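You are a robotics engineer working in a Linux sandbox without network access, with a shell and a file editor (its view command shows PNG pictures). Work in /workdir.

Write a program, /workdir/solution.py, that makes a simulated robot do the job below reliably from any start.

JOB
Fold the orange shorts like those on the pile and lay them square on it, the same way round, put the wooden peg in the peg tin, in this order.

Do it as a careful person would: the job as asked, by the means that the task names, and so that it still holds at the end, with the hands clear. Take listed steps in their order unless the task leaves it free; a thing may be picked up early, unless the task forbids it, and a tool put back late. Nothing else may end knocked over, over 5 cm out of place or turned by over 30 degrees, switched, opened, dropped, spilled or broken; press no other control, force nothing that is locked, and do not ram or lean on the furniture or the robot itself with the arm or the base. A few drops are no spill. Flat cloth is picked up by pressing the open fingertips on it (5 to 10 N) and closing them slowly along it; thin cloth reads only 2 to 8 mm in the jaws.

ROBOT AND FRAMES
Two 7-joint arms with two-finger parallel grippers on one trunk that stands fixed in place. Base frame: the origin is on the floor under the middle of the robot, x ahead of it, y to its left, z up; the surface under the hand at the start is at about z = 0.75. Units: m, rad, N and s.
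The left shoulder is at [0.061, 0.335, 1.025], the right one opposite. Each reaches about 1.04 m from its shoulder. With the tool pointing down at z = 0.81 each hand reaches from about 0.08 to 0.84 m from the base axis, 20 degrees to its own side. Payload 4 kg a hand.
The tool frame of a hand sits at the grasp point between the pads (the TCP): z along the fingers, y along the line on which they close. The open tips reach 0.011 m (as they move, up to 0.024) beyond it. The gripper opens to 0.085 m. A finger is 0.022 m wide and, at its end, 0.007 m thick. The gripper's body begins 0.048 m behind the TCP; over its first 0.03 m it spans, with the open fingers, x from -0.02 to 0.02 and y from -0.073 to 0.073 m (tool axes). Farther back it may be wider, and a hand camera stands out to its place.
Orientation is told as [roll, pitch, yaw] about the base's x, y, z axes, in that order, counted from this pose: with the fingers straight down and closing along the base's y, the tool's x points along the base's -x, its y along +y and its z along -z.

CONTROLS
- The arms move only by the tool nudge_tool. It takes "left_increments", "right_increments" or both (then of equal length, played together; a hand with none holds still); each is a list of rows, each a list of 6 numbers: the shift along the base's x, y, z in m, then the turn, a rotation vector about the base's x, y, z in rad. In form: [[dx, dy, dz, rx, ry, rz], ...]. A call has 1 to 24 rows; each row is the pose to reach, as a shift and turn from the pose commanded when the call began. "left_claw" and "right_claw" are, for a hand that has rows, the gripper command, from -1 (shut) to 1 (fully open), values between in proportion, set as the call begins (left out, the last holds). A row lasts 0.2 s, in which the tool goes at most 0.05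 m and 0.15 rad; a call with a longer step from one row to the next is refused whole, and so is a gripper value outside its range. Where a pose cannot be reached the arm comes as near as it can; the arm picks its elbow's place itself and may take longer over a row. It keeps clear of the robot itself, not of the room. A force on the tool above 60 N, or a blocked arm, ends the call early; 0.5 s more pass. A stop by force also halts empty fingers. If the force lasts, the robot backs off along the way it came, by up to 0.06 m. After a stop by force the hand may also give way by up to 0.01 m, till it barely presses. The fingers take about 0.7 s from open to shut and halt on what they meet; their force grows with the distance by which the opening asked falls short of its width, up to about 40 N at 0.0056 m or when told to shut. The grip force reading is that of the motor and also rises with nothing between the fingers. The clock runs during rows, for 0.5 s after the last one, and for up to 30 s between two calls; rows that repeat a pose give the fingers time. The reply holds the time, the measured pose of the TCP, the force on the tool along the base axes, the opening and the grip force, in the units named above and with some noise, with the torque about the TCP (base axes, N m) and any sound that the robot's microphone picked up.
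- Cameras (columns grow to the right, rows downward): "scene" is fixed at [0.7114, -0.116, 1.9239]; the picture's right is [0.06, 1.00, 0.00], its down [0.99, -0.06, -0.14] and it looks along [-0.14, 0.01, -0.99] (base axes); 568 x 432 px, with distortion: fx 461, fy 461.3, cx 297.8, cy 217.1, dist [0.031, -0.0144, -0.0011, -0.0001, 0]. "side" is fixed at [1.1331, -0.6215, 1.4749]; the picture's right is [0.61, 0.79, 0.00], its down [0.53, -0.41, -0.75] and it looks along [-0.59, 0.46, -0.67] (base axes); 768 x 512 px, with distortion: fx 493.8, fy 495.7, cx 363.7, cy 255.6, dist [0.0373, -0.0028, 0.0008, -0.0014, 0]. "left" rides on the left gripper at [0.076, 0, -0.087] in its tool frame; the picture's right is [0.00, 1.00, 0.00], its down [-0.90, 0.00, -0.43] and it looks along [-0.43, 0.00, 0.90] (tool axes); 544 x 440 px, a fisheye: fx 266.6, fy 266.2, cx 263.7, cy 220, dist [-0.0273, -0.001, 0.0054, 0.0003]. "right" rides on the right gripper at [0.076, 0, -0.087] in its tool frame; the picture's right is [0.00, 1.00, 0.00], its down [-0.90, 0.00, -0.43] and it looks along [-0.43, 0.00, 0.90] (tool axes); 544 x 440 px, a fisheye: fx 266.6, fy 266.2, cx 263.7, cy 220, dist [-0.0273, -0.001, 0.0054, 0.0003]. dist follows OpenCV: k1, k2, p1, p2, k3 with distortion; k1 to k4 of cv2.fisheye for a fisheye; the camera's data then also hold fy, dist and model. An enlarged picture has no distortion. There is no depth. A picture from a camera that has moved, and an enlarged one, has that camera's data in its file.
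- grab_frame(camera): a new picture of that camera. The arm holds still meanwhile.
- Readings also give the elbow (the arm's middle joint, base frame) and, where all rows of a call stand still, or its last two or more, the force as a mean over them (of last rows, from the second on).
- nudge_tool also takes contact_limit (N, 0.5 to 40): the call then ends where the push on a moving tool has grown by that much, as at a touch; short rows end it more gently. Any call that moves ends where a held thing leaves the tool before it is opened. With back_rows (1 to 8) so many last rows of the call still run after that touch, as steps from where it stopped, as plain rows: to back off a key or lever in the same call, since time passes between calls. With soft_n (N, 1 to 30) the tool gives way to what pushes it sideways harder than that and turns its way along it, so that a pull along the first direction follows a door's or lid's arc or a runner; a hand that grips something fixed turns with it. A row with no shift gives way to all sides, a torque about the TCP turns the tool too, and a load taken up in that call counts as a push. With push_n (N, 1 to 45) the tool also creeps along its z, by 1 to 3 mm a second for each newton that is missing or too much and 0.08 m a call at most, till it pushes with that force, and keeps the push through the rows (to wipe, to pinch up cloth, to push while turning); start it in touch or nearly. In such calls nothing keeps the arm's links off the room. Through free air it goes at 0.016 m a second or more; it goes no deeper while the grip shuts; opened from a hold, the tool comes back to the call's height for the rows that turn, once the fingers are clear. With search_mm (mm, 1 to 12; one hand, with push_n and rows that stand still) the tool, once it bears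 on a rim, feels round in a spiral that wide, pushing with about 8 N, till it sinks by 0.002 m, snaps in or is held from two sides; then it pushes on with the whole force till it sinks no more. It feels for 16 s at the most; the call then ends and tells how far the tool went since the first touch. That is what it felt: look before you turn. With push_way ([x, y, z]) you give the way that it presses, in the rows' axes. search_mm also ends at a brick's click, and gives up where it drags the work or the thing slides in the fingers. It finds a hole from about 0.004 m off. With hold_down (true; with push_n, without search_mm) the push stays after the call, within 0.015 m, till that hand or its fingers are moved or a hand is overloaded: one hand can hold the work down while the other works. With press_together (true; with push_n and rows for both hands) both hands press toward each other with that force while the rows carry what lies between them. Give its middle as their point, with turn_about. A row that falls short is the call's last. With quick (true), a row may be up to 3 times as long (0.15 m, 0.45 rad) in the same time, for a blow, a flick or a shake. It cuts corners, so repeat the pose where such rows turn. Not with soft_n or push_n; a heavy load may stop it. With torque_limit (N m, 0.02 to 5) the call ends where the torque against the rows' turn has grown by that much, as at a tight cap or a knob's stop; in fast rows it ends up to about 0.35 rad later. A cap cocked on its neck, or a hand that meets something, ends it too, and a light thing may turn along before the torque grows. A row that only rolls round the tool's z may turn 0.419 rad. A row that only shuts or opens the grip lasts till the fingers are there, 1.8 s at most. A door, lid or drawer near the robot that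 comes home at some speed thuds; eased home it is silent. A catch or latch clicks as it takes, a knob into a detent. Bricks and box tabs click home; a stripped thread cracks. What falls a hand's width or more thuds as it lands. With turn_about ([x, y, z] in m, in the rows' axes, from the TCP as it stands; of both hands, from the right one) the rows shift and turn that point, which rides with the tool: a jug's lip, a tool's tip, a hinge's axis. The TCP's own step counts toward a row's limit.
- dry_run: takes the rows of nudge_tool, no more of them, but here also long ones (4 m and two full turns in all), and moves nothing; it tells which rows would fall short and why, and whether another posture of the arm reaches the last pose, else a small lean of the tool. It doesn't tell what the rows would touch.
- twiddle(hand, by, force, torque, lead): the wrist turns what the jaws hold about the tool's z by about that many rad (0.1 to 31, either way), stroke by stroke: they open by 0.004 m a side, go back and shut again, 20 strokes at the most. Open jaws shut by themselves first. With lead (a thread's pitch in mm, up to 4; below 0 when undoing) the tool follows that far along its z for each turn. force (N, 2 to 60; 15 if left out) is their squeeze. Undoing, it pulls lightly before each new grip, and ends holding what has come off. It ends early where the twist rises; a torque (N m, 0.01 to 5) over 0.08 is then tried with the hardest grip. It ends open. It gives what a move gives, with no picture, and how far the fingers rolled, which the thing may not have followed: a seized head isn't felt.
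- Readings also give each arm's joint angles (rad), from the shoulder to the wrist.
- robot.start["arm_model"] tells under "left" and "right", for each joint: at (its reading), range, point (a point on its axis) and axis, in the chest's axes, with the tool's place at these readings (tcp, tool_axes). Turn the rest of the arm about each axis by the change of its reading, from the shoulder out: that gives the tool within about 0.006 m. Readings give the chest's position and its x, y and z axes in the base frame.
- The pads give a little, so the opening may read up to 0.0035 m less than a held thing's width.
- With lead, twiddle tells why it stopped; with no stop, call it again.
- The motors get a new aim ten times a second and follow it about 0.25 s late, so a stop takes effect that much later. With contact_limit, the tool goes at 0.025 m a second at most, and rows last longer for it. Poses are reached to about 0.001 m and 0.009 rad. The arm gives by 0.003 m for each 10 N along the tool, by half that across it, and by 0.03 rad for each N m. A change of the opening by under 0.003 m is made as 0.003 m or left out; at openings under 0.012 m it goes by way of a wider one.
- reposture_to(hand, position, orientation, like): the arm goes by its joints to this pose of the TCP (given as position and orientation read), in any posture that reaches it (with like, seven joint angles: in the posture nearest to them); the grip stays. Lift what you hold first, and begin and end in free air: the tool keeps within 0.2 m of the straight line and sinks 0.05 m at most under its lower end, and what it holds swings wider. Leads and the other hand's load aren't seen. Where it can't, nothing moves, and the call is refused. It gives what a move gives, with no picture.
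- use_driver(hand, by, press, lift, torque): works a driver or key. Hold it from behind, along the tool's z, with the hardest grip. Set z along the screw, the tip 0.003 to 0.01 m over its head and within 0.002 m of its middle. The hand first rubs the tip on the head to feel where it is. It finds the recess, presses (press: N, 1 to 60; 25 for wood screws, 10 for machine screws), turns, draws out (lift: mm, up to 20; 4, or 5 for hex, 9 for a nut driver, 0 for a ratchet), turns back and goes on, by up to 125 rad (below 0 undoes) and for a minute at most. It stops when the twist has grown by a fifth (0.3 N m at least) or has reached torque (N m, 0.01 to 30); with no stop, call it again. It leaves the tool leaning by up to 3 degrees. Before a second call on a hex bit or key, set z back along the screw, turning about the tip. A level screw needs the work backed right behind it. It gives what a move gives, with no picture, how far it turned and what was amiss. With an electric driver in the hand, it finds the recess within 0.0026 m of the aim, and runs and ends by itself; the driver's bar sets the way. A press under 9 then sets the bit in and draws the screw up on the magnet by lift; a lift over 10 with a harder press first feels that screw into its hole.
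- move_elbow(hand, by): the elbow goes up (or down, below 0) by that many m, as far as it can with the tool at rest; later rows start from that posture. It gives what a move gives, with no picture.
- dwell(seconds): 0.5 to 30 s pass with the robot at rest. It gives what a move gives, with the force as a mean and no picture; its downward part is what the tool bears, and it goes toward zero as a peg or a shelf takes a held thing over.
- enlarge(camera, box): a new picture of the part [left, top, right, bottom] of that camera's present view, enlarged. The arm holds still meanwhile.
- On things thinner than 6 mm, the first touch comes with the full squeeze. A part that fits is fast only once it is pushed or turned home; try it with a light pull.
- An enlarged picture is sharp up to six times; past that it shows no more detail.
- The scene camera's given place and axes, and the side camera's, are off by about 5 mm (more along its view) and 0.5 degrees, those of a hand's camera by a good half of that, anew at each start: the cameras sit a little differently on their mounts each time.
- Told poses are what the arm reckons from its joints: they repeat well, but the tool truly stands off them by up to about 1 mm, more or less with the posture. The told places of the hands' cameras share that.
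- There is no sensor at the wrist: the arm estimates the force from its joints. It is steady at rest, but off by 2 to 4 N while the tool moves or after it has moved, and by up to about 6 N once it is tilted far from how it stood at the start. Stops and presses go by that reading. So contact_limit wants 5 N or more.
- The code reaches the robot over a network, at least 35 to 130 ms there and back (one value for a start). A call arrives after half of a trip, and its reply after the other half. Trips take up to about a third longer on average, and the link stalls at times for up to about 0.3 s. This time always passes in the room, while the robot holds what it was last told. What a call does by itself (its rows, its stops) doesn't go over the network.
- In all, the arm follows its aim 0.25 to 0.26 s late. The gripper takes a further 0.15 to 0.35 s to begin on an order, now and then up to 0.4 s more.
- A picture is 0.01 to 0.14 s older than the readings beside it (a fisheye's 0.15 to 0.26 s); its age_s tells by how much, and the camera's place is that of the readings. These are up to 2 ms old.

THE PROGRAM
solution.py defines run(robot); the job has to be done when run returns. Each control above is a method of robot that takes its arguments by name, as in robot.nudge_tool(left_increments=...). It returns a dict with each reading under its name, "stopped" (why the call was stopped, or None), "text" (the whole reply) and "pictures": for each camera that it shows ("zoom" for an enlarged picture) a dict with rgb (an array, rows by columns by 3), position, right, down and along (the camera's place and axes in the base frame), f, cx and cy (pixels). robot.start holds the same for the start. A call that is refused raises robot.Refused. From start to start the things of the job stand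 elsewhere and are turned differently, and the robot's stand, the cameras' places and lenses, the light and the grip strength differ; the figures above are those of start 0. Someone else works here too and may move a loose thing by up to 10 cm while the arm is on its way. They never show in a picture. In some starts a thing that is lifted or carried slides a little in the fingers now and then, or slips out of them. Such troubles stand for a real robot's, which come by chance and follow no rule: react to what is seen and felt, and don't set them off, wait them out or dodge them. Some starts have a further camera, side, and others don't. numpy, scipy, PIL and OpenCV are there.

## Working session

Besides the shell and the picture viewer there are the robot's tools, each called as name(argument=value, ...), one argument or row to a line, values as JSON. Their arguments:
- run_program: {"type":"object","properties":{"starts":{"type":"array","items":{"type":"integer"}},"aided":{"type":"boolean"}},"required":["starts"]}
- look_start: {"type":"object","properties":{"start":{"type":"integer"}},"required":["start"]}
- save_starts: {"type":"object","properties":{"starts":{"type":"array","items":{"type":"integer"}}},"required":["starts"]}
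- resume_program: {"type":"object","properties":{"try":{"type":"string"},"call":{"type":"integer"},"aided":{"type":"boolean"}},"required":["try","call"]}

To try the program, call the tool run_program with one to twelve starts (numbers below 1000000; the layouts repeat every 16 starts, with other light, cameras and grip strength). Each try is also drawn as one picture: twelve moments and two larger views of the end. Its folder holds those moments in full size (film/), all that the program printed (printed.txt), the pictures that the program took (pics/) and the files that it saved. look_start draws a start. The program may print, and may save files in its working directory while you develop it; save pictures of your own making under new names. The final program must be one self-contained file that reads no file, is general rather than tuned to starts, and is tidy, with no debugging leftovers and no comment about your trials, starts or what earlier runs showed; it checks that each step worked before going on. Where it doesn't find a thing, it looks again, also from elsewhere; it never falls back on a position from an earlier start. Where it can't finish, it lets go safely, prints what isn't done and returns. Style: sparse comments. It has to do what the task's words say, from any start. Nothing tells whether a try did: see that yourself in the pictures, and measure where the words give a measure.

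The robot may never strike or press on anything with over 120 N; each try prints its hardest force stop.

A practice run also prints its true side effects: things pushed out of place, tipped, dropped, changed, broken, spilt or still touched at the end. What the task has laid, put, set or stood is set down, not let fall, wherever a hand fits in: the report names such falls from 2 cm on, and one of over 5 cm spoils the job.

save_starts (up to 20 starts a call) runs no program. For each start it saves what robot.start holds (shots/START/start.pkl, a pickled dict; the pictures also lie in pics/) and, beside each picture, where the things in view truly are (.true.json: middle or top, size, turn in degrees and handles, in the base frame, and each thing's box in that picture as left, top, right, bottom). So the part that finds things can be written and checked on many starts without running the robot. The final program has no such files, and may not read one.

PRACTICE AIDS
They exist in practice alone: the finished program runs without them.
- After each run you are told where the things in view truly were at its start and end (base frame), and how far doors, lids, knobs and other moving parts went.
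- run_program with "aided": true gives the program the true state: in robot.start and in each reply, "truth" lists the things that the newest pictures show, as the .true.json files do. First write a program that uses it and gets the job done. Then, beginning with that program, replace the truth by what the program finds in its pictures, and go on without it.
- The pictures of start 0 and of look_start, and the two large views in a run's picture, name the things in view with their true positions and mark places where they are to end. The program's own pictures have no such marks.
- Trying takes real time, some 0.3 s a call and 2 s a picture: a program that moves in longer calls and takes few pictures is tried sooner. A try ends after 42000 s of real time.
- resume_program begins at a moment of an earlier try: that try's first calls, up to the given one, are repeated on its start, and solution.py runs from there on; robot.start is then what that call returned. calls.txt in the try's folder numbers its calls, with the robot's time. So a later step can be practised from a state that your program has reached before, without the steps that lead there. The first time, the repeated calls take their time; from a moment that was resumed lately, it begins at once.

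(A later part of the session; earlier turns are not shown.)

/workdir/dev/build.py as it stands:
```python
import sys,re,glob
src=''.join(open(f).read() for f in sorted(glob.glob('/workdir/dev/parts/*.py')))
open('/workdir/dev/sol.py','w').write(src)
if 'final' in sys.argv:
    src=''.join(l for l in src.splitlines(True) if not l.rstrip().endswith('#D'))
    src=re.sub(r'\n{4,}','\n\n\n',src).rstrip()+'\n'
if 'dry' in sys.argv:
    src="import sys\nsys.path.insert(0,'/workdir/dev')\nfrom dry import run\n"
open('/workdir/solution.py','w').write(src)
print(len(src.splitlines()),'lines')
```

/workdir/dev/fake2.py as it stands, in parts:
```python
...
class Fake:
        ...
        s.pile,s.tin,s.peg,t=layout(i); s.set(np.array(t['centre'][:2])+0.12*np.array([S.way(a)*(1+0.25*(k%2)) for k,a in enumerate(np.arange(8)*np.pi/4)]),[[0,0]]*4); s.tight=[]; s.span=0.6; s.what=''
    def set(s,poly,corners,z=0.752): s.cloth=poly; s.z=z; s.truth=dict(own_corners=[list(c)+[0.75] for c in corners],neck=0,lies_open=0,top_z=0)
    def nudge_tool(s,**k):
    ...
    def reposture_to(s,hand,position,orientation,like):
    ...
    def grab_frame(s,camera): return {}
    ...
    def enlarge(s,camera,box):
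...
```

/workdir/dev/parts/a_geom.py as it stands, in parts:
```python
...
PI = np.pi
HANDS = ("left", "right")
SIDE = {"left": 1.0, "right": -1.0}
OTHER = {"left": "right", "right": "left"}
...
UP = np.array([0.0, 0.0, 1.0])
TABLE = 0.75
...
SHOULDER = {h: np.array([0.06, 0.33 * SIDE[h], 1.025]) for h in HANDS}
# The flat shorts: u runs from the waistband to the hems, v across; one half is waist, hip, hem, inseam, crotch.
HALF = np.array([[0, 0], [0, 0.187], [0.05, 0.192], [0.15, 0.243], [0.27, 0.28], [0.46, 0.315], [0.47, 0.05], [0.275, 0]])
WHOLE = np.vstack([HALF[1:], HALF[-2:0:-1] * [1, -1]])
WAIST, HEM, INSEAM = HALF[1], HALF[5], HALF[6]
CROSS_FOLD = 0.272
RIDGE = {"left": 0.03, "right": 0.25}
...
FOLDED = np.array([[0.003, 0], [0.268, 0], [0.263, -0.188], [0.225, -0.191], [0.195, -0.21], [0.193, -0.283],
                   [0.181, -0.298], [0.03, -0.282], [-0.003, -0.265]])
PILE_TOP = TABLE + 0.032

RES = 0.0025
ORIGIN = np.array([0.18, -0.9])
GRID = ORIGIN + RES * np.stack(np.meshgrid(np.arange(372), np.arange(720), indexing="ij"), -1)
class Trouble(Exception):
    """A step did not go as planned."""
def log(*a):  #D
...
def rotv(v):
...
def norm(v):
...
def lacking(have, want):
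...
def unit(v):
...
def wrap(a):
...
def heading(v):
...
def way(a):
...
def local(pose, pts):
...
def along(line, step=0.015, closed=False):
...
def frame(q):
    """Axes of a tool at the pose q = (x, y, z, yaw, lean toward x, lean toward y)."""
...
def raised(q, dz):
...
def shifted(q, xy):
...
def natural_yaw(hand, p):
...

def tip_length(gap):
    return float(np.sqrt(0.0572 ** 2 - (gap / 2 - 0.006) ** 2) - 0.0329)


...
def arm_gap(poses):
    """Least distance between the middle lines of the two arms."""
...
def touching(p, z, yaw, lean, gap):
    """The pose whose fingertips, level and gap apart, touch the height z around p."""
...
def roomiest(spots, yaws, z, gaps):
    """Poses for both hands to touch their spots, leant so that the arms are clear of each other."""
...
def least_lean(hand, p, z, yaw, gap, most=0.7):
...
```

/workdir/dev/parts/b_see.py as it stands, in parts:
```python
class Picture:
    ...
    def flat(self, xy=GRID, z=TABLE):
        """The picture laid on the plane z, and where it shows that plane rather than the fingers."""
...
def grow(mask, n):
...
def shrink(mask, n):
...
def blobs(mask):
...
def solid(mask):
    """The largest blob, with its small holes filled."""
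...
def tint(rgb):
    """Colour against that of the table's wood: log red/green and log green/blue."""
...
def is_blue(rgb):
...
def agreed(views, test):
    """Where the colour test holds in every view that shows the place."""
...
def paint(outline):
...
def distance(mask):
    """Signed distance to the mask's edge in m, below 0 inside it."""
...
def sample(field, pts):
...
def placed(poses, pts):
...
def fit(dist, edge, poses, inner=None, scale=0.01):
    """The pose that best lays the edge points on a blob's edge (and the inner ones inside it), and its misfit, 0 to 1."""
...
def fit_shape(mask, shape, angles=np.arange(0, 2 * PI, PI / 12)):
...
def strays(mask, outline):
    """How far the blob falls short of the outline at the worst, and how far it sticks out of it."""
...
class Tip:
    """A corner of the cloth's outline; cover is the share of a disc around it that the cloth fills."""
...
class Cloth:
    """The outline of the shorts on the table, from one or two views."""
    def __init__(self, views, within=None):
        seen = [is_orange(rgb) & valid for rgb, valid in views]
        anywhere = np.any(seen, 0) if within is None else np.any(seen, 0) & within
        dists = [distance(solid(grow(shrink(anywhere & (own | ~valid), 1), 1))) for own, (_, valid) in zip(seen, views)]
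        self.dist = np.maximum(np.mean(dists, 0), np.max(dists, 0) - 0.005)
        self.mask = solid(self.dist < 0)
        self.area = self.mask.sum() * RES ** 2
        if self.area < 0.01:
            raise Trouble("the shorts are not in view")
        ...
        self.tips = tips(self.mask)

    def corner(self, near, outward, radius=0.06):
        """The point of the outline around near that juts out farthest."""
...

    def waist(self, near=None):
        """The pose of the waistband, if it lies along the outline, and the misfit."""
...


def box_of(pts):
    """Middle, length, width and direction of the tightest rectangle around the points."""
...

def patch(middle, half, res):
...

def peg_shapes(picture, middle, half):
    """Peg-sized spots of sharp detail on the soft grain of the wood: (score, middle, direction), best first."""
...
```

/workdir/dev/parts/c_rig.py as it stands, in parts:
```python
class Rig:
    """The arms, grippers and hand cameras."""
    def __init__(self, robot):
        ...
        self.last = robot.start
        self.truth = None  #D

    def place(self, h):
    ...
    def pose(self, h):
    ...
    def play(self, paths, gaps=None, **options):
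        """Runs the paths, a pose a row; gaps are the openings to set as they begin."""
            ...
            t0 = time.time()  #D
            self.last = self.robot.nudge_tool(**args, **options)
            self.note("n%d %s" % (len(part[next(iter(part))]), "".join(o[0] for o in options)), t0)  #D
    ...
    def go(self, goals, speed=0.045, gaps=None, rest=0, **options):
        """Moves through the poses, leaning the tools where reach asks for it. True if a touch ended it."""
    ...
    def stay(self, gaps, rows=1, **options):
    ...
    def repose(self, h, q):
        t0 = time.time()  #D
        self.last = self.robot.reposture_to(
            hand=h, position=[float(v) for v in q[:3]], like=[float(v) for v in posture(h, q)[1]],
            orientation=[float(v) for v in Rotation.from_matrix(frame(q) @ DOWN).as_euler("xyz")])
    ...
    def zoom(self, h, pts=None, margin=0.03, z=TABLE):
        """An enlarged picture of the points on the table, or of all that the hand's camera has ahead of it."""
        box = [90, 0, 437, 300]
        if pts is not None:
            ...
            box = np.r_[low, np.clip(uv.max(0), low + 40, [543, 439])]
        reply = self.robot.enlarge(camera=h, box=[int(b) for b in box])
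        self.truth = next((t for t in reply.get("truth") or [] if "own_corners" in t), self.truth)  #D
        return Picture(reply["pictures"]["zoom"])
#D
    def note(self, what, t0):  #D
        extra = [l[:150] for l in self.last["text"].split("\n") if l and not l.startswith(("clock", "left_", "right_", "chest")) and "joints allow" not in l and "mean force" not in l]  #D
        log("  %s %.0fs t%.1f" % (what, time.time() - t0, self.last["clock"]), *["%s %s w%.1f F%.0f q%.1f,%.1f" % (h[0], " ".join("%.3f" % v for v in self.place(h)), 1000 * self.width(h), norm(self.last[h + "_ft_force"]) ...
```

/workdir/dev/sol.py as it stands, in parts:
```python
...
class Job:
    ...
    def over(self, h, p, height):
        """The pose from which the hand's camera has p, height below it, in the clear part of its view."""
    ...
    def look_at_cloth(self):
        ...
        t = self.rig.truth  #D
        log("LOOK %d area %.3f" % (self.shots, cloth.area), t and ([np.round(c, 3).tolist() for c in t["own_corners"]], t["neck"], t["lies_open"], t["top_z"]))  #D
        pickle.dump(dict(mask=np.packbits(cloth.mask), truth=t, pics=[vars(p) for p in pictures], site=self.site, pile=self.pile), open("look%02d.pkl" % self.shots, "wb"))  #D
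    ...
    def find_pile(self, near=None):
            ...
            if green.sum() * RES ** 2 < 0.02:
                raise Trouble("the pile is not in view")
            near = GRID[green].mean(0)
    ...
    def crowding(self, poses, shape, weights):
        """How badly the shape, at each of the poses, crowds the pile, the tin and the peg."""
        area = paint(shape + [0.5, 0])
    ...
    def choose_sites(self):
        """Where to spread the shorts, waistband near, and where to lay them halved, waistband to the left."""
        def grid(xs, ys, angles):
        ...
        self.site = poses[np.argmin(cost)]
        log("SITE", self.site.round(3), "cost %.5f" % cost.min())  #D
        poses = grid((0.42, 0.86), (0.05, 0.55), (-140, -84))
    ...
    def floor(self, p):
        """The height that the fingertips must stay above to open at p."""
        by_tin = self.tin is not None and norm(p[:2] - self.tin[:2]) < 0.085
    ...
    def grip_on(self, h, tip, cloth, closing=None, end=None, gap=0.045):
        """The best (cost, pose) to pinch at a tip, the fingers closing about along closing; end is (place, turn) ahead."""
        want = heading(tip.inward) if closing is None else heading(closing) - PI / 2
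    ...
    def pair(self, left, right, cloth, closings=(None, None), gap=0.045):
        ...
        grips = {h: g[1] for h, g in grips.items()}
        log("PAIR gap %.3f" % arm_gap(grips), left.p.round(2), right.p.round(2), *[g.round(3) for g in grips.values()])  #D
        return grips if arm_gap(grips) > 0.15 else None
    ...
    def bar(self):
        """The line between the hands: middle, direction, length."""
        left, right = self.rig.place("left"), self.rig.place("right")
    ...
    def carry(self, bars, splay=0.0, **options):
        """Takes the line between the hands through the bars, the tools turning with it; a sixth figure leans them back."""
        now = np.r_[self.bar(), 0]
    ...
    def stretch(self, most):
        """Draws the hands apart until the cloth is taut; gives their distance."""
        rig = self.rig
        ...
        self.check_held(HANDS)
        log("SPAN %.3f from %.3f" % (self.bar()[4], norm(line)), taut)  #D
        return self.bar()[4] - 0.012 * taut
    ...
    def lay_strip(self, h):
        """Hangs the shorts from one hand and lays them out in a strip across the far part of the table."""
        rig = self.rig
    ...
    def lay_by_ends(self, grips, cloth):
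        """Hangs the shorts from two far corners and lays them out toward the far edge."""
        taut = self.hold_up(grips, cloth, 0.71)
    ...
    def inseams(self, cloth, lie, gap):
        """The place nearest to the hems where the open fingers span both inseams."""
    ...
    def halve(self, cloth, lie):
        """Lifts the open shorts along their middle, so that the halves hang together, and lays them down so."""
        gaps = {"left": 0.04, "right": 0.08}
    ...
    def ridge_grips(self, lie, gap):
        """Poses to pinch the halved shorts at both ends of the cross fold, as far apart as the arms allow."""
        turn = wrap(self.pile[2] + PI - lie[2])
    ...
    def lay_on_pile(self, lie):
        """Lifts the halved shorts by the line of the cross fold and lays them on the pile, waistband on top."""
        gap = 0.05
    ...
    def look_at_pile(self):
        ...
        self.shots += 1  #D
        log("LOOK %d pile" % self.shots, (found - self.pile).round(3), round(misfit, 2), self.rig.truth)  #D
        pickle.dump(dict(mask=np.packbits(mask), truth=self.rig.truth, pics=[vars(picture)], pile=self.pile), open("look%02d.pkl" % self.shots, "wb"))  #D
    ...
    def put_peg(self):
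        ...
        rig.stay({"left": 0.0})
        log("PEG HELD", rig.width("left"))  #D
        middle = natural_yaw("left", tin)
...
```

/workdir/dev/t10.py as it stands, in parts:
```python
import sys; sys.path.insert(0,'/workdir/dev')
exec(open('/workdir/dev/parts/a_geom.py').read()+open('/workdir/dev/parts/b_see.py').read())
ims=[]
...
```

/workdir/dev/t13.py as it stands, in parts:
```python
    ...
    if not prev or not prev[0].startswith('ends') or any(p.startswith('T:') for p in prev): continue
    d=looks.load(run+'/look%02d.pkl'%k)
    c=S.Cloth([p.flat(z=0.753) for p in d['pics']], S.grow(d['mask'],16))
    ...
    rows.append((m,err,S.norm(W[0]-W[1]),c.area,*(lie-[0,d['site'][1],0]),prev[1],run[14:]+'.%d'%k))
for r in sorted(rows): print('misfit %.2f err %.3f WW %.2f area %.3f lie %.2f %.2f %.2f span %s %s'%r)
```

```bash
cd /workdir && cp -r dev/parts dev/parts_012 && python3 - <<'E'
import re
def sub(f,a,b,n=1):
    s=open(f).read(); assert a in s,(f,a); open(f,'w').write(s.replace(a,b) if n==0 else s.replace(a,b,n))
A='dev/parts/a_geom.py'; B='dev/parts/b_see.py'; C='dev/parts/c_rig.py'
sub(A,"""HALF = np.array([[0, 0], [0, 0.187], [0.05, 0.192], [0.15, 0.243], [0.27, 0.28], [0.46, 0.315], [0.47, 0.05], [0.275, 0]])
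WHOLE = np.vstack([HALF[1:], HALF[-2:0:-1] * [1, -1]])
WAIST, HEM, INSEAM = HALF[1], HALF[5], HALF[6]
""","""HALF = np.array([[0, 0], [0, 0.187], [0.04, 0.188], [0.1, 0.224], [0.16, 0.25], [0.28, 0.277], [0.31, 0.292],
                 [0.46, 0.3], [0.465, 0.055], [0.275, 0]])
WHOLE = np.vstack([HALF[1:], HALF[-2:0:-1] * [1, -1]])
WAIST = HALF[1]
""")
sub(A,"PILE_TOP = TABLE + 0.032\n","PILE_TOP = TABLE + 0.032\nBOX = np.array([[1, 1], [1, -1], [-1, -1], [-1, 1]])\nTIN, PEG = BOX * [0.05, 0.038], BOX * [0.036, 0.009]\n")
sub(B,"np.max(dists, 0) - 0.005)","np.max(dists, 0) - 0.002)")
s=open(B).read()
i=s.index("    def waist(self, near=None):"); j=s.index("def box_of")
s=s[:i]+'''    def waist(self, near):
        """The pose of the waistband, if it lies along the outline near that pose, and the misfit."""
        starts = [near + [dx, dy, da] for dx in (0, 0.08) for dy in (-0.04, 0, 0.04) for da in (-0.15, 0.15)]
        edge = along([[0.16, 0.232], WAIST, WAIST * [1, -1], [0.16, -0.232]])
        inner = [[u, v] for u in (0.06, 0.14, 0.22) for v in (-0.16, -0.08, 0, 0.08, 0.16)] + [[0.3, -0.2], [0.3, 0.2]]
        return fit(self.dist, edge, starts, np.array(inner), 0.014)

    def between_legs(self, lie):
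        """The bare table between the legs, from the crotch on, as rows of u, middle and width."""
        across = np.arange(-0.14, 0.14, 0.002)
        rows = []
        for u in np.arange(0.22, 0.52, 0.005):
            bare = sample(self.dist, place(lie, np.c_[np.full(len(across), u), across])) > 0
            if not bare.any():
                rows = []
                continue
            runs = np.cumsum(~bare)
            nearest = np.argmin(np.where(bare, np.abs(across - (rows[-1][1] if rows else 0)), 1))
            run = across[bare & (runs == runs[nearest])]
            if run[0] == across[0] or run[-1] == across[-1]:
                break
            rows.append((u, run.mean(), run[-1] - run[0] + 0.002))
        return np.reshape(rows, (-1, 3))


'''+s[j:]
s=s.replace('''def peg_shapes(''','''def shift_between(a, b, most=25):
    """By how many cells the detail of picture a has moved in picture b; None if that is unclear."""
    a, b = (np.log(rgb[..., 1].astype(np.float32) + 10) for rgb in (a, b))
    a, b = (cv2.GaussianBlur(v, (0, 0), 1) - cv2.GaussianBlur(v, (0, 0), 3) for v in (a, b))
    match = cv2.matchTemplate(b, a[most:-most, most:-most], cv2.TM_CCOEFF_NORMED)
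    peak = np.array(np.unravel_index(np.argmax(match), match.shape))
    rivals = match.copy()
    rivals[max(peak[0] - 4, 0):peak[0] + 5, max(peak[1] - 4, 0):peak[1] + 5] = 0
    log("MATCH %.2f rival %.2f" % (match.max(), rivals.max()), peak - most)  #D
    return peak - most if match.max() > max(0.3, rivals.max() + 0.03) else None


def peg_shapes(''')
open(B,'w').write(s)
sub(C,"""        self.truth = None  #D
""","""        self.camera_off = {h: np.zeros(2) for h in HANDS}
        self.truth = None  #D

    def call(self, control, **args):
        try:
            return getattr(self.robot, control)(**args)
        except self.robot.Refused as refusal:
            raise Trouble(str(refusal)) from None
""")
sub(C,"self.last = self.robot.nudge_tool(**args, **options)",'self.last = self.call("nudge_tool", **args, **options)')
sub(C,"""        self.last = self.robot.reposture_to(
            hand=h,""","""        self.last = self.call(
            "reposture_to", hand=h,""")
sub(C,"box = [90, 0, 437, 300]","box = [60, 0, 467, 300]")
sub(C,"reply = self.robot.enlarge(camera=h, box=[int(b) for b in box])",'reply = self.call("enlarge", camera=h, box=[int(b) for b in box])')
sub(C,"""        return Picture(reply["pictures"]["zoom"])
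""","""        picture = Picture(reply["pictures"]["zoom"])
        picture.p[:2] -= place(np.r_[0, 0, self.pose(h)[3]], self.camera_off[h])
        return picture

    def align_cameras(self, spots):
        \"\"\"Views a spot with each hand turned either way: the shift between the views tells how its camera is off.\"\"\"
        views, turns = {h: [] for h in spots}, {h: [] for h in spots}
        for turn in (-1.3, 1.3):
            self.go({h: over(p, 0.5, natural_yaw(h, p) + turn) for h, p in spots.items()})
            for h, p in spots.items():
                views[h].append(self.zoom(h, p, 0.19).flat(patch(p, 0.15, 0.001), TABLE + 0.01)[0])
                turns[h].append(rotv(self.pose(h)[3] * UP)[:2, :2])
        for h in spots:
            shift = shift_between(*views[h])
            cv2.imwrite("align_%s.png" % h, np.hstack(views[h])[..., ::-1])  #D
            if shift is not None:
                self.camera_off[h] += np.linalg.solve(turns[h][1] - turns[h][0], 0.001 * shift)
        log("ALIGN", self.camera_off)  #D
""")
sub(A,'''def tip_length(gap):''','''def over(p, height, yaw=PI):
    """The pose from which a hand's camera has p, height below it, in the clear part of its view."""
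    return pose(np.asarray(p)[:2] + 0.046 * way(yaw), TABLE + height - 0.1, yaw, -0.2 * way(yaw))


def parked(hand):
    return pose((0.45, 0.55 * SIDE[hand]), 1.12)


def tip_length(gap):''')
E
cat > dev/parts/d_job.py <<'E'


class Job:
    def __init__(self, robot):
        self.rig = Rig(robot)
        self.pile = self.tin = self.peg = None
        self.site = self.half_site = None
        self.moves, self.left_at, self.missed = ["none"], [], []
        self.shots = 0  #D
        self.variant = VARIANT(robot)  #D

    # Looking

    def look_at_cloth(self):
        rig = self.rig
        for y in 0.4 * self.site[1] + np.array([0, -0.25, 0.25]):
            poses = {h: pose((0.53, y + 0.14 * SIDE[h]), 1.26, PI, (0.27, 0)) for h in HANDS}
            rig.go(poses, gaps=dict.fromkeys(HANDS, 0.085))
            if max(abs(rig.last[h + "_joint angles"][0]) for h in HANDS) > 1.7:
                self.park()
                rig.go(poses)
            wide = [rig.zoom(h) for h in HANDS]
            views = [p.flat() for p in wide]
            if agreed(views, is_orange).sum() * RES ** 2 > 0.01:
                break
        self.follow_tin(wide[0])
        rough = Cloth(views)
        pictures = [rig.zoom(h, rough.rim[::5], 0.04) for h in HANDS]
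        cloth = Cloth([p.flat(z=TABLE + 0.003) for p in pictures], grow(rough.mask, 16))
        self.shots += 1  #D
        t = self.rig.truth  #D
        log("LOOK %d area %.3f" % (self.shots, cloth.area), t and ([np.round(c, 3).tolist() for c in t["own_corners"]], t["neck"], t["lies_open"], t["top_z"]))  #D
        pickle.dump(dict(mask=np.packbits(cloth.mask), truth=t, pics=[vars(p) for p in pictures], site=self.site, pile=self.pile, tin=self.tin, peg=self.peg, moves=self.moves, left_at=self.left_at, half_site=self.half_site, off=rig.camera_off), open("look%02d.pkl" % self.shots, "wb"))  #D
        return cloth

    def viewpoints(self, h, near, height):
        """Takes the hand to places to look from: first over the thing's last place, then over the table at large."""
        spots = [] if near is None else [(np.asarray(near)[:2], height)]
        spots += [(np.array([x, y * SIDE[h]]), 0.55) for x, y in ((0.47, 0.35), (0.72, 0.35), (0.6, 0.0), (0.42, 0.5))]
        for spot, z in spots:
            self.rig.go({h: over(spot, z), OTHER[h]: parked(OTHER[h])}, gaps=dict.fromkeys(HANDS, 0.085))
            yield spot

    def find_pile(self):
        near = None if self.pile is None else place(self.pile, FOLDED).mean(0)
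        for spot in self.viewpoints("right", near, 0.45):
            picture = self.rig.zoom("right", spot, 0.26, PILE_TOP) if spot is near else self.rig.zoom("right")
            green = solid(agreed([picture.flat(z=PILE_TOP)], is_green) & (GRID[..., 0] > 0.24))
            if green.sum() * RES ** 2 < 0.03:
                continue
            found, misfit = fit_shape(green, FOLDED)
            log("PILE", found.round(3), round(misfit, 2))  #D
            if misfit < 0.35:
                self.pile = found
                self.pile_dist = distance(paint(place(found, FOLDED))) - 0.008
                return
        raise Trouble("the pile is not in view")

    def find_tin(self):
        for spot in self.viewpoints("left", self.tin, 0.35):
            found = tin_in(self.rig.zoom("left"))
            if found is not None:
                picture = self.rig.zoom("left", found[:2], 0.09)
                found = tin_in(picture, patch(found, 0.09, 0.001))
            if found is not None:
                log("TIN", found.round(3))  #D
                self.tin = found
                return picture
        raise Trouble("the tin is not in view")

    def find_peg(self):
        for spot in self.viewpoints("left", self.peg, 0.4):
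            close = self.peg is not None and norm(spot - self.peg[:2]) < 1e-6
            spots = [spot] if close else [spot + [0.05, dy] for dy in (-0.1, 0.1)]
            found = [f for p in spots for f in peg_shapes(self.rig.zoom("left", p, 0.18), p, 0.18)]
            if found:
                self.peg = np.hstack(max(found, key=lambda f: f[0])[1:])
                log("PEG", self.peg.round(3), [round(f[0]) for f in found])  #D
                return
        raise Trouble("the peg is not in view")

    def follow_tin(self, picture):
        found = tin_in(picture)
        if found is not None and (self.tin is None or norm(found[:2] - self.tin[:2]) > 0.03):
            log("TIN MOVED", found.round(3))  #D
            self.tin = found
            self.choose_sites()

    def survey(self):
        self.park()
        self.find_pile()
        for find in (self.find_peg, self.find_tin):
            try:
                find()
            except Trouble:
                continue
        marks = dict(left=(0.5, 0.3) if self.peg is None else self.peg[:2], right=place(self.pile, [0.22, -0.1]))
        self.rig.align_cameras({h: np.array([np.clip(p[0], 0.5, 0.62), p[1]]) for h, p in marks.items()})
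        self.choose_sites()

    def crowding(self, poses, shape, weights):
        """How badly the shape, at each of the poses, crowds the pile, the tin and the peg."""
        area = paint(shape + [0.5, 0])
        inner = GRID[::10, ::10][area[::10, ::10]] - [0.5, 0]
        pts = placed(poses, np.vstack([along(shape, 0.03, closed=True), inner]))
        cost = weights[0] * lacking(sample(self.pile_dist, pts).min(1), 0.025)
        for thing, outline, margin, weight in ((self.tin, TIN, 0.04, weights[1]), (self.peg, PEG, 0.025, weights[2])):
            if thing is not None:
                cost += weight * lacking(sample(distance(paint(place(thing, outline))), pts).min(1), margin)
        return cost + 8 * lacking(pts[..., 0].min(1), 0.31) + 8 * lacking(0.94, pts[..., 0].max(1))

    def choose_sites(self):
        """Where to spread the shorts, waistband near, and where to lay them halved, waistband to the left."""
        def grid(xs, ys, angles):
            return np.array([(x, y, a) for x in np.arange(*xs, 0.015) for y in np.arange(*ys, 0.015)
                             for a in np.radians(np.arange(*angles, 5))])

        def reach(poses, p, h):
            return np.linalg.norm(placed(poses, np.array([p]))[:, 0] - SHOULDER[h][:2], axis=1)

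        poses = grid((0.31, 0.48), (-0.15, 0.2), (-20, 11))
        far = reach(poses, (0.43, 0), "right")
        cost = self.crowding(poses, WHOLE, (0.5, 6, 0.1)) + 0.01 * poses[:, 2] ** 2
        cost += 0.1 * lacking(0.74, far) + 5 * lacking(0.85, far)
        self.site = poses[np.argmin(cost)]
        log("SITE", self.site.round(3), "cost %.5f" % cost.min())  #D
        poses = grid((0.42, 0.86), (0.05, 0.55), (-140, -84))
        far = reach(poses, (CROSS_FOLD, 0.25), "right")
        cost = self.crowding(poses, HALF, (2, 6, 1)) + 0.002 * (poses[:, 2] + 2.1) ** 2
        cost += 0.3 * lacking(0.7, far) + 2 * lacking(0.8, far) + 2 * lacking(0.95, reach(poses, (0.02, 0.38), "left"))
        cost += 2 * lacking(0.96, placed(poses, np.array([[0.4, 0.4]]))[:, 0, 0])
        self.half_site = poses[np.argmin(cost)]
        log("SITE2", self.half_site.round(3), "cost %.5f" % cost.min())  #D

    # Taking and leaving cloth

    def park(self):
        for h in HANDS:
            self.rig.repose(h, parked(h))

    def floor(self, p):
        """The height that the fingertips must stay above to open at p."""
        by_tin = self.tin is not None and norm(p[:2] - self.tin[:2]) < 0.085
        return PILE_TOP - 0.008 if by_tin or sample(self.pile_dist, p[None, :2])[0] < 0.035 else TABLE

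    def grip_on(self, h, tip, cloth, closing=None, end=None, gap=0.045):
        """The best (cost, pose) to pinch at a tip, the fingers closing about along closing; end is (place, turn) ahead."""
        want = heading(tip.inward) if closing is None else heading(closing) - PI / 2
        middle = natural_yaw(h, tip.p)
        options = []
        for yaw in middle + wrap(want + np.radians(np.arange(0, 360, 15)) - middle):
            cost = (0.2 if closing is None else 0.6) * abs(wrap(2 * (yaw - want))) / 2 + 0.08 * abs(yaw - middle)
            if end is not None:
                cost += 0.8 * max(abs(yaw + end[1] - natural_yaw(h, end[0])) - 2.0, 0)
            if abs(yaw - middle) < 2.2:
                options.append((cost, yaw))
        spots = patch(tip.p, 0.07, 0.002).reshape(-1, 2)
        spots = spots[np.argsort(np.linalg.norm(spots - tip.p, axis=1))]
        for p in self.missed:
            spots = spots[np.linalg.norm(spots - p, axis=1) > 0.02]
        best = None
        for cost, yaw in sorted(options):
            if best and cost >= best[0]:
                break
            fingers = np.outer([1, -1], way(yaw + PI / 2)) * (gap / 2 + 0.003)
            on_cloth = sample(cloth.dist, spots[:, None] + fingers).max(1) < -0.007
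            beside = sample(self.pile_dist, spots[:, None] + 1.4 * fingers)
            level = (beside.max(1) < -0.015) | (beside.min(1) > 0.012)
            if not (on_cloth & level).any():
                continue
            k = np.argmax(on_cloth & level)
            q = least_lean(h, spots[k], PILE_TOP if beside[k].max() < 0 else TABLE, yaw, gap)
            if q is not None:
                cost += norm(q[4:]) + 10 * max(norm(spots[k] - tip.p) - 0.04, 0)
                best = (cost, q) if best is None or cost < best[0] else best
        return best

    def pair(self, left, right, cloth, closing=None, gap=0.045):
        turn = -wrap(heading(left.p - right.p) - PI / 2)
        grips = {h: self.grip_on(h, t, cloth, closing, ((0.6, 0.2 * SIDE[h]), turn), gap) for h, t in zip(HANDS, (left, right))}
        if None in grips.values() or abs(turn) > 1.9:
            return None
        grips = {h: g[1] for h, g in grips.items()}
        log("PAIR gap %.3f" % arm_gap(grips), left.p.round(2), right.p.round(2), *[g.round(3) for g in grips.values()])  #D
        return grips if arm_gap(grips) > 0.15 else None

    def press(self, grips, gaps, clear):
        """Sets the fingertips on the cloth, feeling for it from clear above."""
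        rig = self.rig
        ways = {h: [parked(h)] * 3 for h in HANDS}
        for h, q in grips.items():
            start = rig.place(h)
            ways[h] = [pose(start + 0.6 * (q[:3] - start), max(start[2] - 0.2, 0.98), q[3], q[4:]),
                       raised(q, clear + 0.06), raised(q, clear)]
        rig.go(ways, gaps=gaps)
        rig.go({h: raised(q, -0.001) for h, q in grips.items()}, contact_limit=6)
        rig.play({h: [rig.pose(h)] for h in grips}, push_n=6)

    def pinch(self, grips, gaps, clear=0.04):
        """Presses the open fingertips on the cloth and shuts them."""
        rig = self.rig
        self.missed += [q[:2] for q in grips.values()]
        self.press(grips, gaps, clear)
        rig.stay(dict.fromkeys(grips, 0.0), rows=2, push_n=6)
        log("HELD", *["%.1f" % (1000 * rig.width(h)) for h in grips])  #D
        self.check_held(grips)
        if len(grips) == 2:
            self.twist = {h: grips[h][3] - self.bar()[3] for h in HANDS}

    def check_held(self, hands, least=0.001):
        if any(self.rig.width(h) < least for h in hands):
            raise Trouble("the cloth is not in the fingers")

    def release(self, hands, brush=(0, 0), gap=0.04):
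        rig = self.rig
        self.left_at = [rig.place(h)[:2] for h in hands]
        rig.stay(dict.fromkeys(hands, gap))
        ways = {}
        for h in hands:
            q = shifted(rig.pose(h), np.asarray(brush))
            back = np.r_[frame(q)[:, 2], 0, 0, 0]
            ways[h] = [q, q - 0.03 * back, raised(q, 0.06) - 0.05 * back]
        rig.go(ways, speed=0.03)

    def let_go(self):
        """Lays whatever the hands still hold on the free part of the table, opens them and draws them back."""
        rig = self.rig
        holding = [h for h in HANDS if 0.001 < rig.width(h) < 0.02 and rig.place(h)[2] > 0.88]
        for attempt in range(3):
            try:
                if attempt == 0 and len(holding) == 1:
                    h = OTHER[holding[0]]
                    rig.go({h: [raised(rig.pose(h), 0.03), parked(h)]}, gaps={h: 0.04})
                    self.lay_strip(holding[0])
                elif attempt < 2 and holding:
                    rig.go({h: pose((0.74, self.site[1] + 0.12 * SIDE[h]), 0.85, rig.pose(h)[3]) for h in HANDS})
                    self.release(HANDS)
                    self.left_at = []
                else:
                    rig.stay(dict.fromkeys(HANDS, 0.04))
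                holding = []
                rig.go({h: raised(rig.pose(h), max(1.0 - rig.place(h)[2], 0)) for h in HANDS})
                return self.park()
            except Trouble:
                continue

    def bar(self):
        """The line between the hands: middle, direction, length."""
        left, right = self.rig.place("left"), self.rig.place("right")
        return np.r_[(left + right) / 2, PI / 2 + wrap(heading(left - right) - PI / 2), norm(left - right)]

    def carry(self, bars, splay=0.0, **options):
        """Takes the line between the hands through the bars, the tools turning with it; a sixth figure leans them back."""
        now = np.r_[self.bar(), 0]
        ways = {h: [] for h in HANDS}
        for goal in bars:
            goal = np.r_[goal, 0][:6]
            steps = 1 + int(abs(goal[3] - now[3]) / 0.4)
            for b in np.linspace(now, goal, steps + 1)[1:]:
                for h in HANDS:
                    out = b[:2] + SIDE[h] * b[4] / 2 * way(b[3]) - SHOULDER[h][:2]
                    b[:2] -= unit(out) * max(norm(out) - np.sqrt(1.0 - (b[2] - 1.025) ** 2), 0)
                for h in HANDS:
                    p = b[:2] + SIDE[h] * b[4] / 2 * way(b[3])
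                    middle = natural_yaw(h, p)
                    yaw = np.clip(b[3] + self.twist[h], middle - 2.45, middle + 2.45)
                    ways[h].append(pose(p, b[2], yaw, b[5] * way(b[3] - PI / 2) - SIDE[h] * splay * way(b[3])))
            now = goal
        self.rig.go(ways, **options)
        self.check_held(HANDS)

    def stretch(self, most):
        """Draws the hands apart until the cloth is taut; gives their distance."""
        rig = self.rig
        line = rig.place("left") - rig.place("right")
        step = unit(line[:2]) * max(most - norm(line), 0.002) / 2
        taut = rig.go({h: shifted(rig.pose(h), SIDE[h] * step) for h in HANDS}, speed=0.02, contact_limit=5)
        self.check_held(HANDS)
        log("SPAN %.3f from %.3f" % (self.bar()[4], norm(line)), taut)  #D
        return self.bar()[4] - 0.012 * taut

    def lay(self, end, angle, span, hang, drag, inward=True, floor=TABLE, lean=0.0, height=0.04, splay=0.0):
        """Lets the cloth, which hangs by (most, least), touch down and draws it out till the held edge is at end."""
        back = way(angle - PI / 2) * (1 if inward else -1)

        def bar(d, z, lean=0.0):
            return np.r_[end + d * back, floor + z, angle, span, lean]

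        most, least = hang
        first = most + drag + 0.05
        self.carry([bar(first - 0.12, most + 0.06)], splay)
        self.carry([bar(first, most + 0.04), bar(least + drag - 0.02, least - 0.03), bar(least - 0.08, least - 0.065),
                    bar(0.05, height + 0.035, lean), bar(0, height, lean)], splay)

    # Spreading

    def lift_span(self, cloth, z, span):
        now = self.bar()
        first = now[:2] + 0.7 * (cloth.middle - now[:2])
        self.carry([[min(first[0], 0.72), 0.8 * first[1], 1.1, (now[3] + PI / 2) / 2, min(now[4], span)],
                    [0.68, self.site[1], z, PI / 2, span]])

    def lay_strip(self, h):
        """Hangs the shorts from one hand and lays them out in a strip across the far part of the table."""
        rig, s = self.rig, SIDE[h]
        pile = place(self.pile, FOLDED)
        x = float(np.clip(pile[:, 0].max() + 0.14, 0.8, 0.85))
        y = max(0.48 * s, pile[:, 1].min() + 0.03)
        top, q = np.array([0.52, y - 0.52 * s]), rig.pose(h)
        rig.go({h: [pose(q[:2] + 0.3 * (top - q[:2]), max(q[2], 1.15), q[3]), pose(top, 1.47, natural_yaw(h, top))]}, rest=2)
        self.check_held([h])
        way_down = (((x - 0.02, y - 0.58 * s), 1.3), ((x, y - 0.36 * s), 1.15), ((x, y), 0.8))
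        rig.go({h: [pose(p, z, natural_yaw(h, p)) for p, z in way_down]})
        self.release([h])

    def lay_by_ends(self, grips, cloth):
        """Hangs the shorts from two far corners and lays them out toward the far edge."""
        self.pinch(grips, dict.fromkeys(HANDS, 0.045))
        span = min(self.bar()[4], 0.64)
        if self.variant["slack"]:  #D
            self.lift_span(cloth, 1.4, 0.35)  #D
            self.carry([[0.68, self.site[1], 1.33, PI / 2, span]])  #D
        else:  #D
            self.lift_span(cloth, 1.33, span)
        taut = self.stretch(0.7)
        span = taut - np.interp(taut, (0.5, 0.62), (0.01, 0.075))
        drag = np.clip(0.48 - self.site[0], 0.02, 0.08)
        self.lay(np.array([0.9, self.site[1]]), PI / 2, span, (0.43, 0.41), drag, inward=False)
        self.release(HANDS)

    def lay_by_waist(self, cloth, lie):
        """Hangs the shorts from the ends of the waistband and lays them out, waistband near."""
        u, v = way(lie[2]), way(lie[2] + PI / 2)
        corners = [cloth.corner(place(lie, WAIST * [1, s]), unit(s * v - u)) for s in (1, -1)]
        grips = self.pair(*corners, cloth, u, 0.04)
        if not grips:
            return False
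        self.begin("waist")
        self.pinch(grips, dict.fromkeys(HANDS, 0.04))
        span = min(self.bar()[4] + 0.02, 0.352)
        log("SPAN %.3f from %.3f" % (span, self.bar()[4]))  #D
        self.lift_span(cloth, 1.3, span)
        end = place(self.site, [0.025, 0])
        floor = max(self.floor(p) for p in place(self.site, [[0.03, 0.17], [0.03, -0.17]]))
        self.lay(end, self.site[2] + PI / 2, span, (0.455, 0.43), np.clip(0.47 - end[0], 0.03, 0.1), lean=0.2,
                 height=floor - TABLE + 0.045)
        self.release(HANDS)
        return True

    def spread(self, cloth):
        """Takes the shorts by what hung lowest: with the corner opposite if that is far enough off, else alone."""
        rank = {t: t.cover for t in cloth.tips}
        if self.left_at:
            line = along(self.left_at * 2, 0.03)
            depth = {t: np.linalg.norm(line - t.p, axis=1).min() for t in cloth.tips}
            rank = {t: -2 * d for t, d in depth.items()}
            order = sorted(cloth.tips, key=rank.get)[:3]
            for fresh in [t for t in order if depth[t] > max(0.2, depth[order[0]] - 0.08)]:
                other = max(cloth.tips, key=lambda t: norm(t.p - fresh.p))
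                far = norm(other.p - fresh.p) > (0.57 if len(self.left_at) == 1 else 0.42)
                if far and self.moves[-3:] != ["ends"] * 3 and self.take_ends(cloth, fresh, other):
                    return
        options = []
        for t in sorted(cloth.tips, key=rank.get)[:4]:
            for h in HANDS:
                grip = self.grip_on(h, t, cloth)
                if grip:
                    options.append((rank[t] + 0.1 * grip[0], h, grip[1]))
        if not options:
            options = self.inner_grips(cloth)
        _, h, q = min(options, key=lambda o: o[0])
        self.begin("strip")
        log("  at", h, q.round(2))  #D
        self.pinch({h: q}, {h: 0.045}, clear=0.05)
        self.lay_strip(h)

    def inner_grips(self, cloth):
        spots = GRID[cloth.dist < -0.03][::150]
        grips = [(h, self.grip_on(h, Tip(p, way(0), 1), cloth)) for h in HANDS
                 for p in sorted(spots, key=lambda p: norm(p - SHOULDER[h][:2]))[:4]]
        options = [(grip[0], h, grip[1]) for h, grip in grips if grip]
        if not options:
            raise Trouble("the shorts are out of reach")
        return options

    def take_ends(self, cloth, *ends):
        grips = self.pair(*sorted(ends, key=lambda t: -t.p[1]), cloth)
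        if grips:
            self.begin("ends")
            self.lay_by_ends(grips, cloth)
        return bool(grips)

    # Folding

    def close_legs(self, lie, row):
        """Wipes one leg toward the other, so that the open fingers can span both inseams."""
        u, middle, width = row
        s = 1 if middle > 0 else -1
        start = place(lie, [u, middle + s * (width / 2 + 0.03)])
        shift = -s * (width - 0.02) * way(lie[2] + PI / 2)
        yaw = lie[2] + PI
        options = [least_lean("right", p, TABLE, yaw, 0.02) for p in (start, start + shift)]
        if any(q is None for q in options):
            return False
        self.begin("wipe")
        q = touching(start, TABLE, yaw, max(norm(q[4:]) for q in options) * -1, 0.02)
        self.press({"right": q}, {"right": 0.02}, 0.015)
        self.rig.go({"right": shifted(self.rig.pose("right"), shift)}, speed=0.015, push_n=6)
        self.rig.go({"right": raised(self.rig.pose("right"), 0.08)})
        return True

    def halve(self, cloth, lie, rows):
        """Lifts the open shorts along their middle, so that the halves hang together, and lays them down so."""
        rows = rows[(rows[:, 0] > rows[0, 0] + 0.02) & (rows[:, 0] < min(rows[-1, 0] - 0.025, self.variant["u"]))]
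        narrow = rows[rows[:, 2] < 0.048]
        if not len(narrow) or narrow[-1, 0] < rows[-1, 0] - 0.03:
            if self.moves[-2:] != ["wipe"] * 2 and self.close_legs(lie, rows[-1]):
                return True
        if not len(narrow):
            return False
        u, middle, width = narrow[-1]
        gaps = {"left": 0.04, "right": min(width + 0.04, 0.085)}
        spots = {"left": place(lie, [0.015, 0.008]), "right": place(lie, [u, middle])}
        while sample(cloth.dist, spots["left"] + np.outer([0.023, -0.023], way(lie[2] + PI / 2))).max() > -0.012:
            spots["left"] = spots["left"] + 0.003 * way(lie[2])
        grips = roomiest(spots, dict.fromkeys(HANDS, lie[2] + PI), TABLE, gaps)
        self.begin("halve")
        log("  at u %.3f v %.3f width %.3f" % (u, middle, width), "gap %.3f" % arm_gap(grips), *[g.round(2) for g in grips.values()])  #D
        self.pinch(grips, gaps, clear=0.02)
        self.lay_half(local(lie, spots["left"])[0], u)
        return True

    def lay_half(self, waist, legs):
        """Lays down the halved shorts, which the hands hold at these distances from the waistband's edge."""
        now, site = self.bar(), self.half_site
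        ends = place(site, [[waist, 0.008], [legs, 0.008 + 0.29 * max(legs - 0.275, 0)]])
        span = norm(ends[0] - ends[1])
        self.carry([np.r_[now[:2], 0.95, now[3], span], np.r_[now[:2], 1.1, now[3], span], np.r_[0.66, now[1], 1.12, 2.2, span]])
        self.snap()  #D
        self.lay(ends.mean(0), heading(ends[0] - ends[1]), span, (0.26, 0.18), 0.07, lean=0.5)
        self.release(HANDS, -0.04 * way(site[2] + PI / 2))

    def ridge_grips(self, lie, gap):
        """Poses to pinch the halved shorts at both ends of the cross fold, as far apart as the arms allow."""
        turn = wrap(self.pile[2] + PI - lie[2])
        spots, yaws = {}, {}
        for h, v in RIDGE.items():
            spots[h], end = place(lie, [CROSS_FOLD, v]), place(self.pile, [0, -v])
            yaws[h] = min((lie[2] + PI / 2 + k * PI for k in range(-2, 4)),
                          key=lambda a: max(abs(a - natural_yaw(h, spots[h])), abs(a + turn - natural_yaw(h, end))))
        return roomiest(spots, yaws, TABLE + 0.004, dict.fromkeys(HANDS, gap))

    def lay_on_pile(self, lie):
        """Lifts the halved shorts by the line of the cross fold and lays them on the pile, waistband on top."""
        self.find_pile()
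        grips = self.ridge_grips(lie, 0.05)
        self.begin("pile")
        log("  at", "gap %.3f" % arm_gap(grips), *[g.round(2) for g in grips.values()])  #D
        self.pinch(grips, dict.fromkeys(HANDS, 0.05), clear=0.02)
        now = self.bar()
        span = RIDGE["right"] - RIDGE["left"] + 0.003
        angle = self.pile[2] + PI / 2
        self.carry([np.r_[now[:2], 0.92, now[3], span], np.r_[now[:2], 1.1, (now[3] + angle) / 2, span]], 0.2, speed=0.035)
        self.snap()  #D
        end = place(self.pile, [0.008, -(RIDGE["left"] + RIDGE["right"]) / 2])
        self.lay(end, angle, span, (0.26, 0.18), 0.06, floor=PILE_TOP, lean=0.5, height=0.048, splay=0.2)
        self.snap()  #D
        self.release(HANDS, -0.04 * way(self.pile[2]))
        self.left_at = []

    def square_on_pile(self):
        middle = place(self.pile, FOLDED).mean(0)
        self.rig.go({"right": over(middle, 0.45), "left": parked("left")}, gaps=dict.fromkeys(HANDS, 0.085))
        picture = self.rig.zoom("right", middle, 0.26, PILE_TOP)
        mask = solid(agreed([picture.flat(z=PILE_TOP + 0.01)], is_orange))
        if not mask.any():
            return False
        found, misfit = fit_shape(mask, FOLDED, self.pile[2] + np.array([-0.2, 0, 0.2]))
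        short, out = strays(mask, place(self.pile, FOLDED))
        self.shots += 1  #D
        log("LOOK %d pile" % self.shots, np.r_[local(self.pile, found[:2]), found[2] - self.pile[2]].round(3), "misfit %.2f short %.3f out %.3f" % (misfit, short, out), self.rig.truth)  #D
        pickle.dump(dict(mask=np.packbits(mask), truth=self.rig.truth, pics=[vars(picture)], pile=self.pile), open("look%02d.pkl" % self.shots, "wb"))  #D
        self.snap()  #D
        return misfit < 0.3 and short < 0.025 and out < 0.02

    def snap(self):  #D
        self.rig.robot.grab_frame(camera="side" if "side" in self.rig.robot.start["pictures"] else "scene")  #D

    def begin(self, move):
        log("ACT", move)  #D
        self.moves.append(move)

    def advance(self, cloth):
        """Makes the next move toward the folded shorts, by how they lie."""
        if cloth.area < 0.135:
            lie, misfit = fit_shape(cloth.mask, HALF)
            log("HALF", lie.round(3), "misfit %.2f short %.3f out %.3f" % (misfit, *strays(cloth.mask, place(lie, HALF))), "off", local(self.half_site, lie[:2]).round(3))  #D
            if misfit < 0.33 and abs(wrap(lie[2] - self.half_site[2])) < 0.5:
                return self.lay_on_pile(lie)
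        else:
            lie, misfit = min((cloth.waist(near) for near in (self.site, np.array([0.47, self.site[1], 0]))), key=lambda f: f[1])
            rows = cloth.between_legs(lie)
            crotch = len(rows) > 0 and 0.25 <= rows[0, 0] <= 0.34
            log("WAIST", lie.round(3), "misfit %.2f" % misfit, len(rows) and (rows[0].round(3), rows[-1].round(3)))  #D
            laid = self.moves[-1] in ("waist", "wipe")
            if crotch and misfit < 0.3 and laid and cloth.area > 0.19 and rows[-1, 0] > 0.42 and self.halve(cloth, lie, rows):
                return
            if (crotch and misfit < 0.2 or laid and misfit < 0.35) and self.moves[-3:] != ["waist"] * 3:
                if self.lay_by_waist(cloth, lie):
                    return
            if misfit < 0.3 and self.moves[-1] == "ends" and self.moves[-3:] != ["ends"] * 3:
                ends = [cloth.corner(p, unit(p - cloth.middle)) for p in self.left_at]
                if len(ends) == 2 and self.take_ends(cloth, *ends):
                    return
        self.spread(cloth)

    def fold_shorts(self):
        for _ in range(self.variant["looks"]):
            try:
                if self.site is None:
                    self.survey()
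                self.advance(self.look_at_cloth())
                self.missed = []
                if self.moves[-1] == "pile" and self.square_on_pile():
                    return
            except Trouble as trouble:
                log("TROUBLE", trouble)  #D
                self.let_go()
        raise Trouble("they would not lie flat")

    # The peg

    def take_peg(self, peg, floor):
        rig = self.rig
        middle = natural_yaw("left", peg)
        grip = touching(peg[:2], TABLE, middle + wrap(2 * (peg[2] - middle)) / 2, 0, 0.036)
        rig.go({"left": [raised(grip, 0.1), raised(grip, floor - TABLE + 0.015)]}, gaps={"left": 0.036})
        if rig.go({"left": raised(grip, 0.003)}, contact_limit=6):
            rig.go({"left": raised(rig.pose("left"), 0.003)})
        rig.stay({"left": 0.0})
        log("PEG HELD", rig.width("left"))  #D
        if not 0.007 < rig.width("left") < 0.026:
            raise Trouble("the peg is not in the fingers")
        return grip[2]

    def set_peg(self, z):
        rig = self.rig
        middle = natural_yaw("left", self.tin)
        drop = pose(self.tin, z + 0.004, middle + wrap(2 * (self.tin[2] - middle)) / 2)
        q = rig.pose("left")
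        rig.go({"left": [raised(q, z + 0.048 - q[2]), raised(drop, 0.044)]}, speed=0.03)
        if rig.width("left") < 0.007:
            raise Trouble("the peg slipped out")
        rig.go({"left": drop}, contact_limit=5)
        rig.stay({"left": 0.028})
        rig.go({"left": raised(drop, 0.08)})

    def put_peg(self):
        rig = self.rig
        for _ in range(8):
            try:
                peg, inside = peg_in(self.find_tin(), self.tin)
                log("IN TIN", peg, inside)  #D
                if inside:
                    return
                if peg is None:
                    self.find_peg()
                self.set_peg(self.take_peg(self.peg, TABLE) if peg is None else self.take_peg(peg, PILE_TOP))
            except Trouble as trouble:
                log("TROUBLE", trouble)  #D
                if 0.007 < rig.width("left") < 0.026:
                    rig.go({"left": raised(rig.pose("left"), TABLE + 0.02 - rig.place("left")[2])}, contact_limit=5)
                rig.stay({"left": 0.03})
                rig.go({"left": raised(rig.pose("left"), max(0.95 - rig.place("left")[2], 0))})
        raise Trouble("it would not go in")


def run(robot):
    job = Job(robot)
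    steps = ((job.fold_shorts, "the shorts are not folded on the pile"), (job.put_peg, "the peg is not in the tin"))
    for step, lack in steps:
        try:
            step()
        except Trouble as trouble:
            print(f"Not done: {lack}: {trouble}.")
            job.let_go()
E
cat >> dev/parts/b_see.py <<'E'


def tin_in(picture, xy=GRID):
    rgb, valid = picture.flat(xy, TABLE + 0.028)
    for blob in blobs(grow(is_blue(rgb) & valid & (xy[..., 0] > 0.22), 1)):
        middle, length, width, angle = box_of(xy[blob])
        if 0.085 < length < 0.125 and 0.06 < width < 0.1:
            return np.r_[middle, angle]
    return None


def peg_in(picture, tin):
    """The pose of the peg if it shows against the tin, and whether it lies within its walls."""
    xy = patch(tin, 0.07, 0.001)
    rgb, _ = picture.flat(xy, TABLE + 0.02)
    rg, gb = tint(rgb)
    room = (TIN[0] - np.abs(local(tin, xy))).min(-1)
    wood = grow(shrink((rg + gb > -0.45) & (room > 0.001), 2), 2)
    for blob in blobs(wood):
        middle, length, width, angle = box_of(xy[blob])
        if length > 0.04 and room[blob].max() > 0.015:
            log("  blob %.3f %.3f room %.4f" % (length, width, room[blob].min()))  #D
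            return np.r_[middle, angle], length > 0.055 and room[blob].min() > 0.003
    return None, False
E
cat > dev/parts/x_dev.py <<'E'
def VARIANT(robot):  #D
    import os, re  #D
    m = re.search(r"start(\d+)", os.getcwd())  #D
    k = int(m.group(1)) if m else 0  #D
    v = dict(slack=k % 2, u=(0.44, 0.385, 0.34)[k // 2 % 3], looks=13)  #D
    log("VARIANT", k, v)  #D
    return v  #D
E
python3 dev/build.py; cat dev/t15.py; ls runs/012_start6 runs/012_start6/pics | head -40
```

```text
1239 lines
import sys,glob,json; sys.path.insert(0,'/workdir/dev')
import numpy as np, sol as S, cv2
ims=[]
for run in sorted(glob.glob('/workdir/runs/009_*')+glob.glob('/workdir/runs/012_*')):
    f=sorted(glob.glob(run+'/pics/*_zoom.png'))[-1]; im=cv2.resize(cv2.imread(f),(200,200),interpolation=cv2.INTER_AREA); cv2.putText(im,run[14:],(2,12),0,0.4,(0,0,0),1); ims.append(im)
cv2.imwrite('/tmp/s.png',np.vstack([np.hstack(ims[i:i+8]) for i in range(0,24,8)]))
runs/012_start6:
calls.txt
film
film.png
log.txt
look01.pkl
look02.pkl
look03.pkl
look04.pkl
look05.pkl
look06.pkl
look07.pkl
look08.pkl
look09.pkl
look10.pkl
look11.pkl
pics
printed.txt
solution.py

runs/012_start6/pics:
000_left.json
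000_left.png
000_right.json
000_right.png
000_scene.json
000_scene.png
000_side.json
000_side.png
006_zoom.json
006_zoom.png
007_zoom.json
007_zoom.png
008_zoom.json
008_zoom.png
009_zoom.json
009_zoom.png
012_zoom.json
012_zoom.png
014_zoom.json
```

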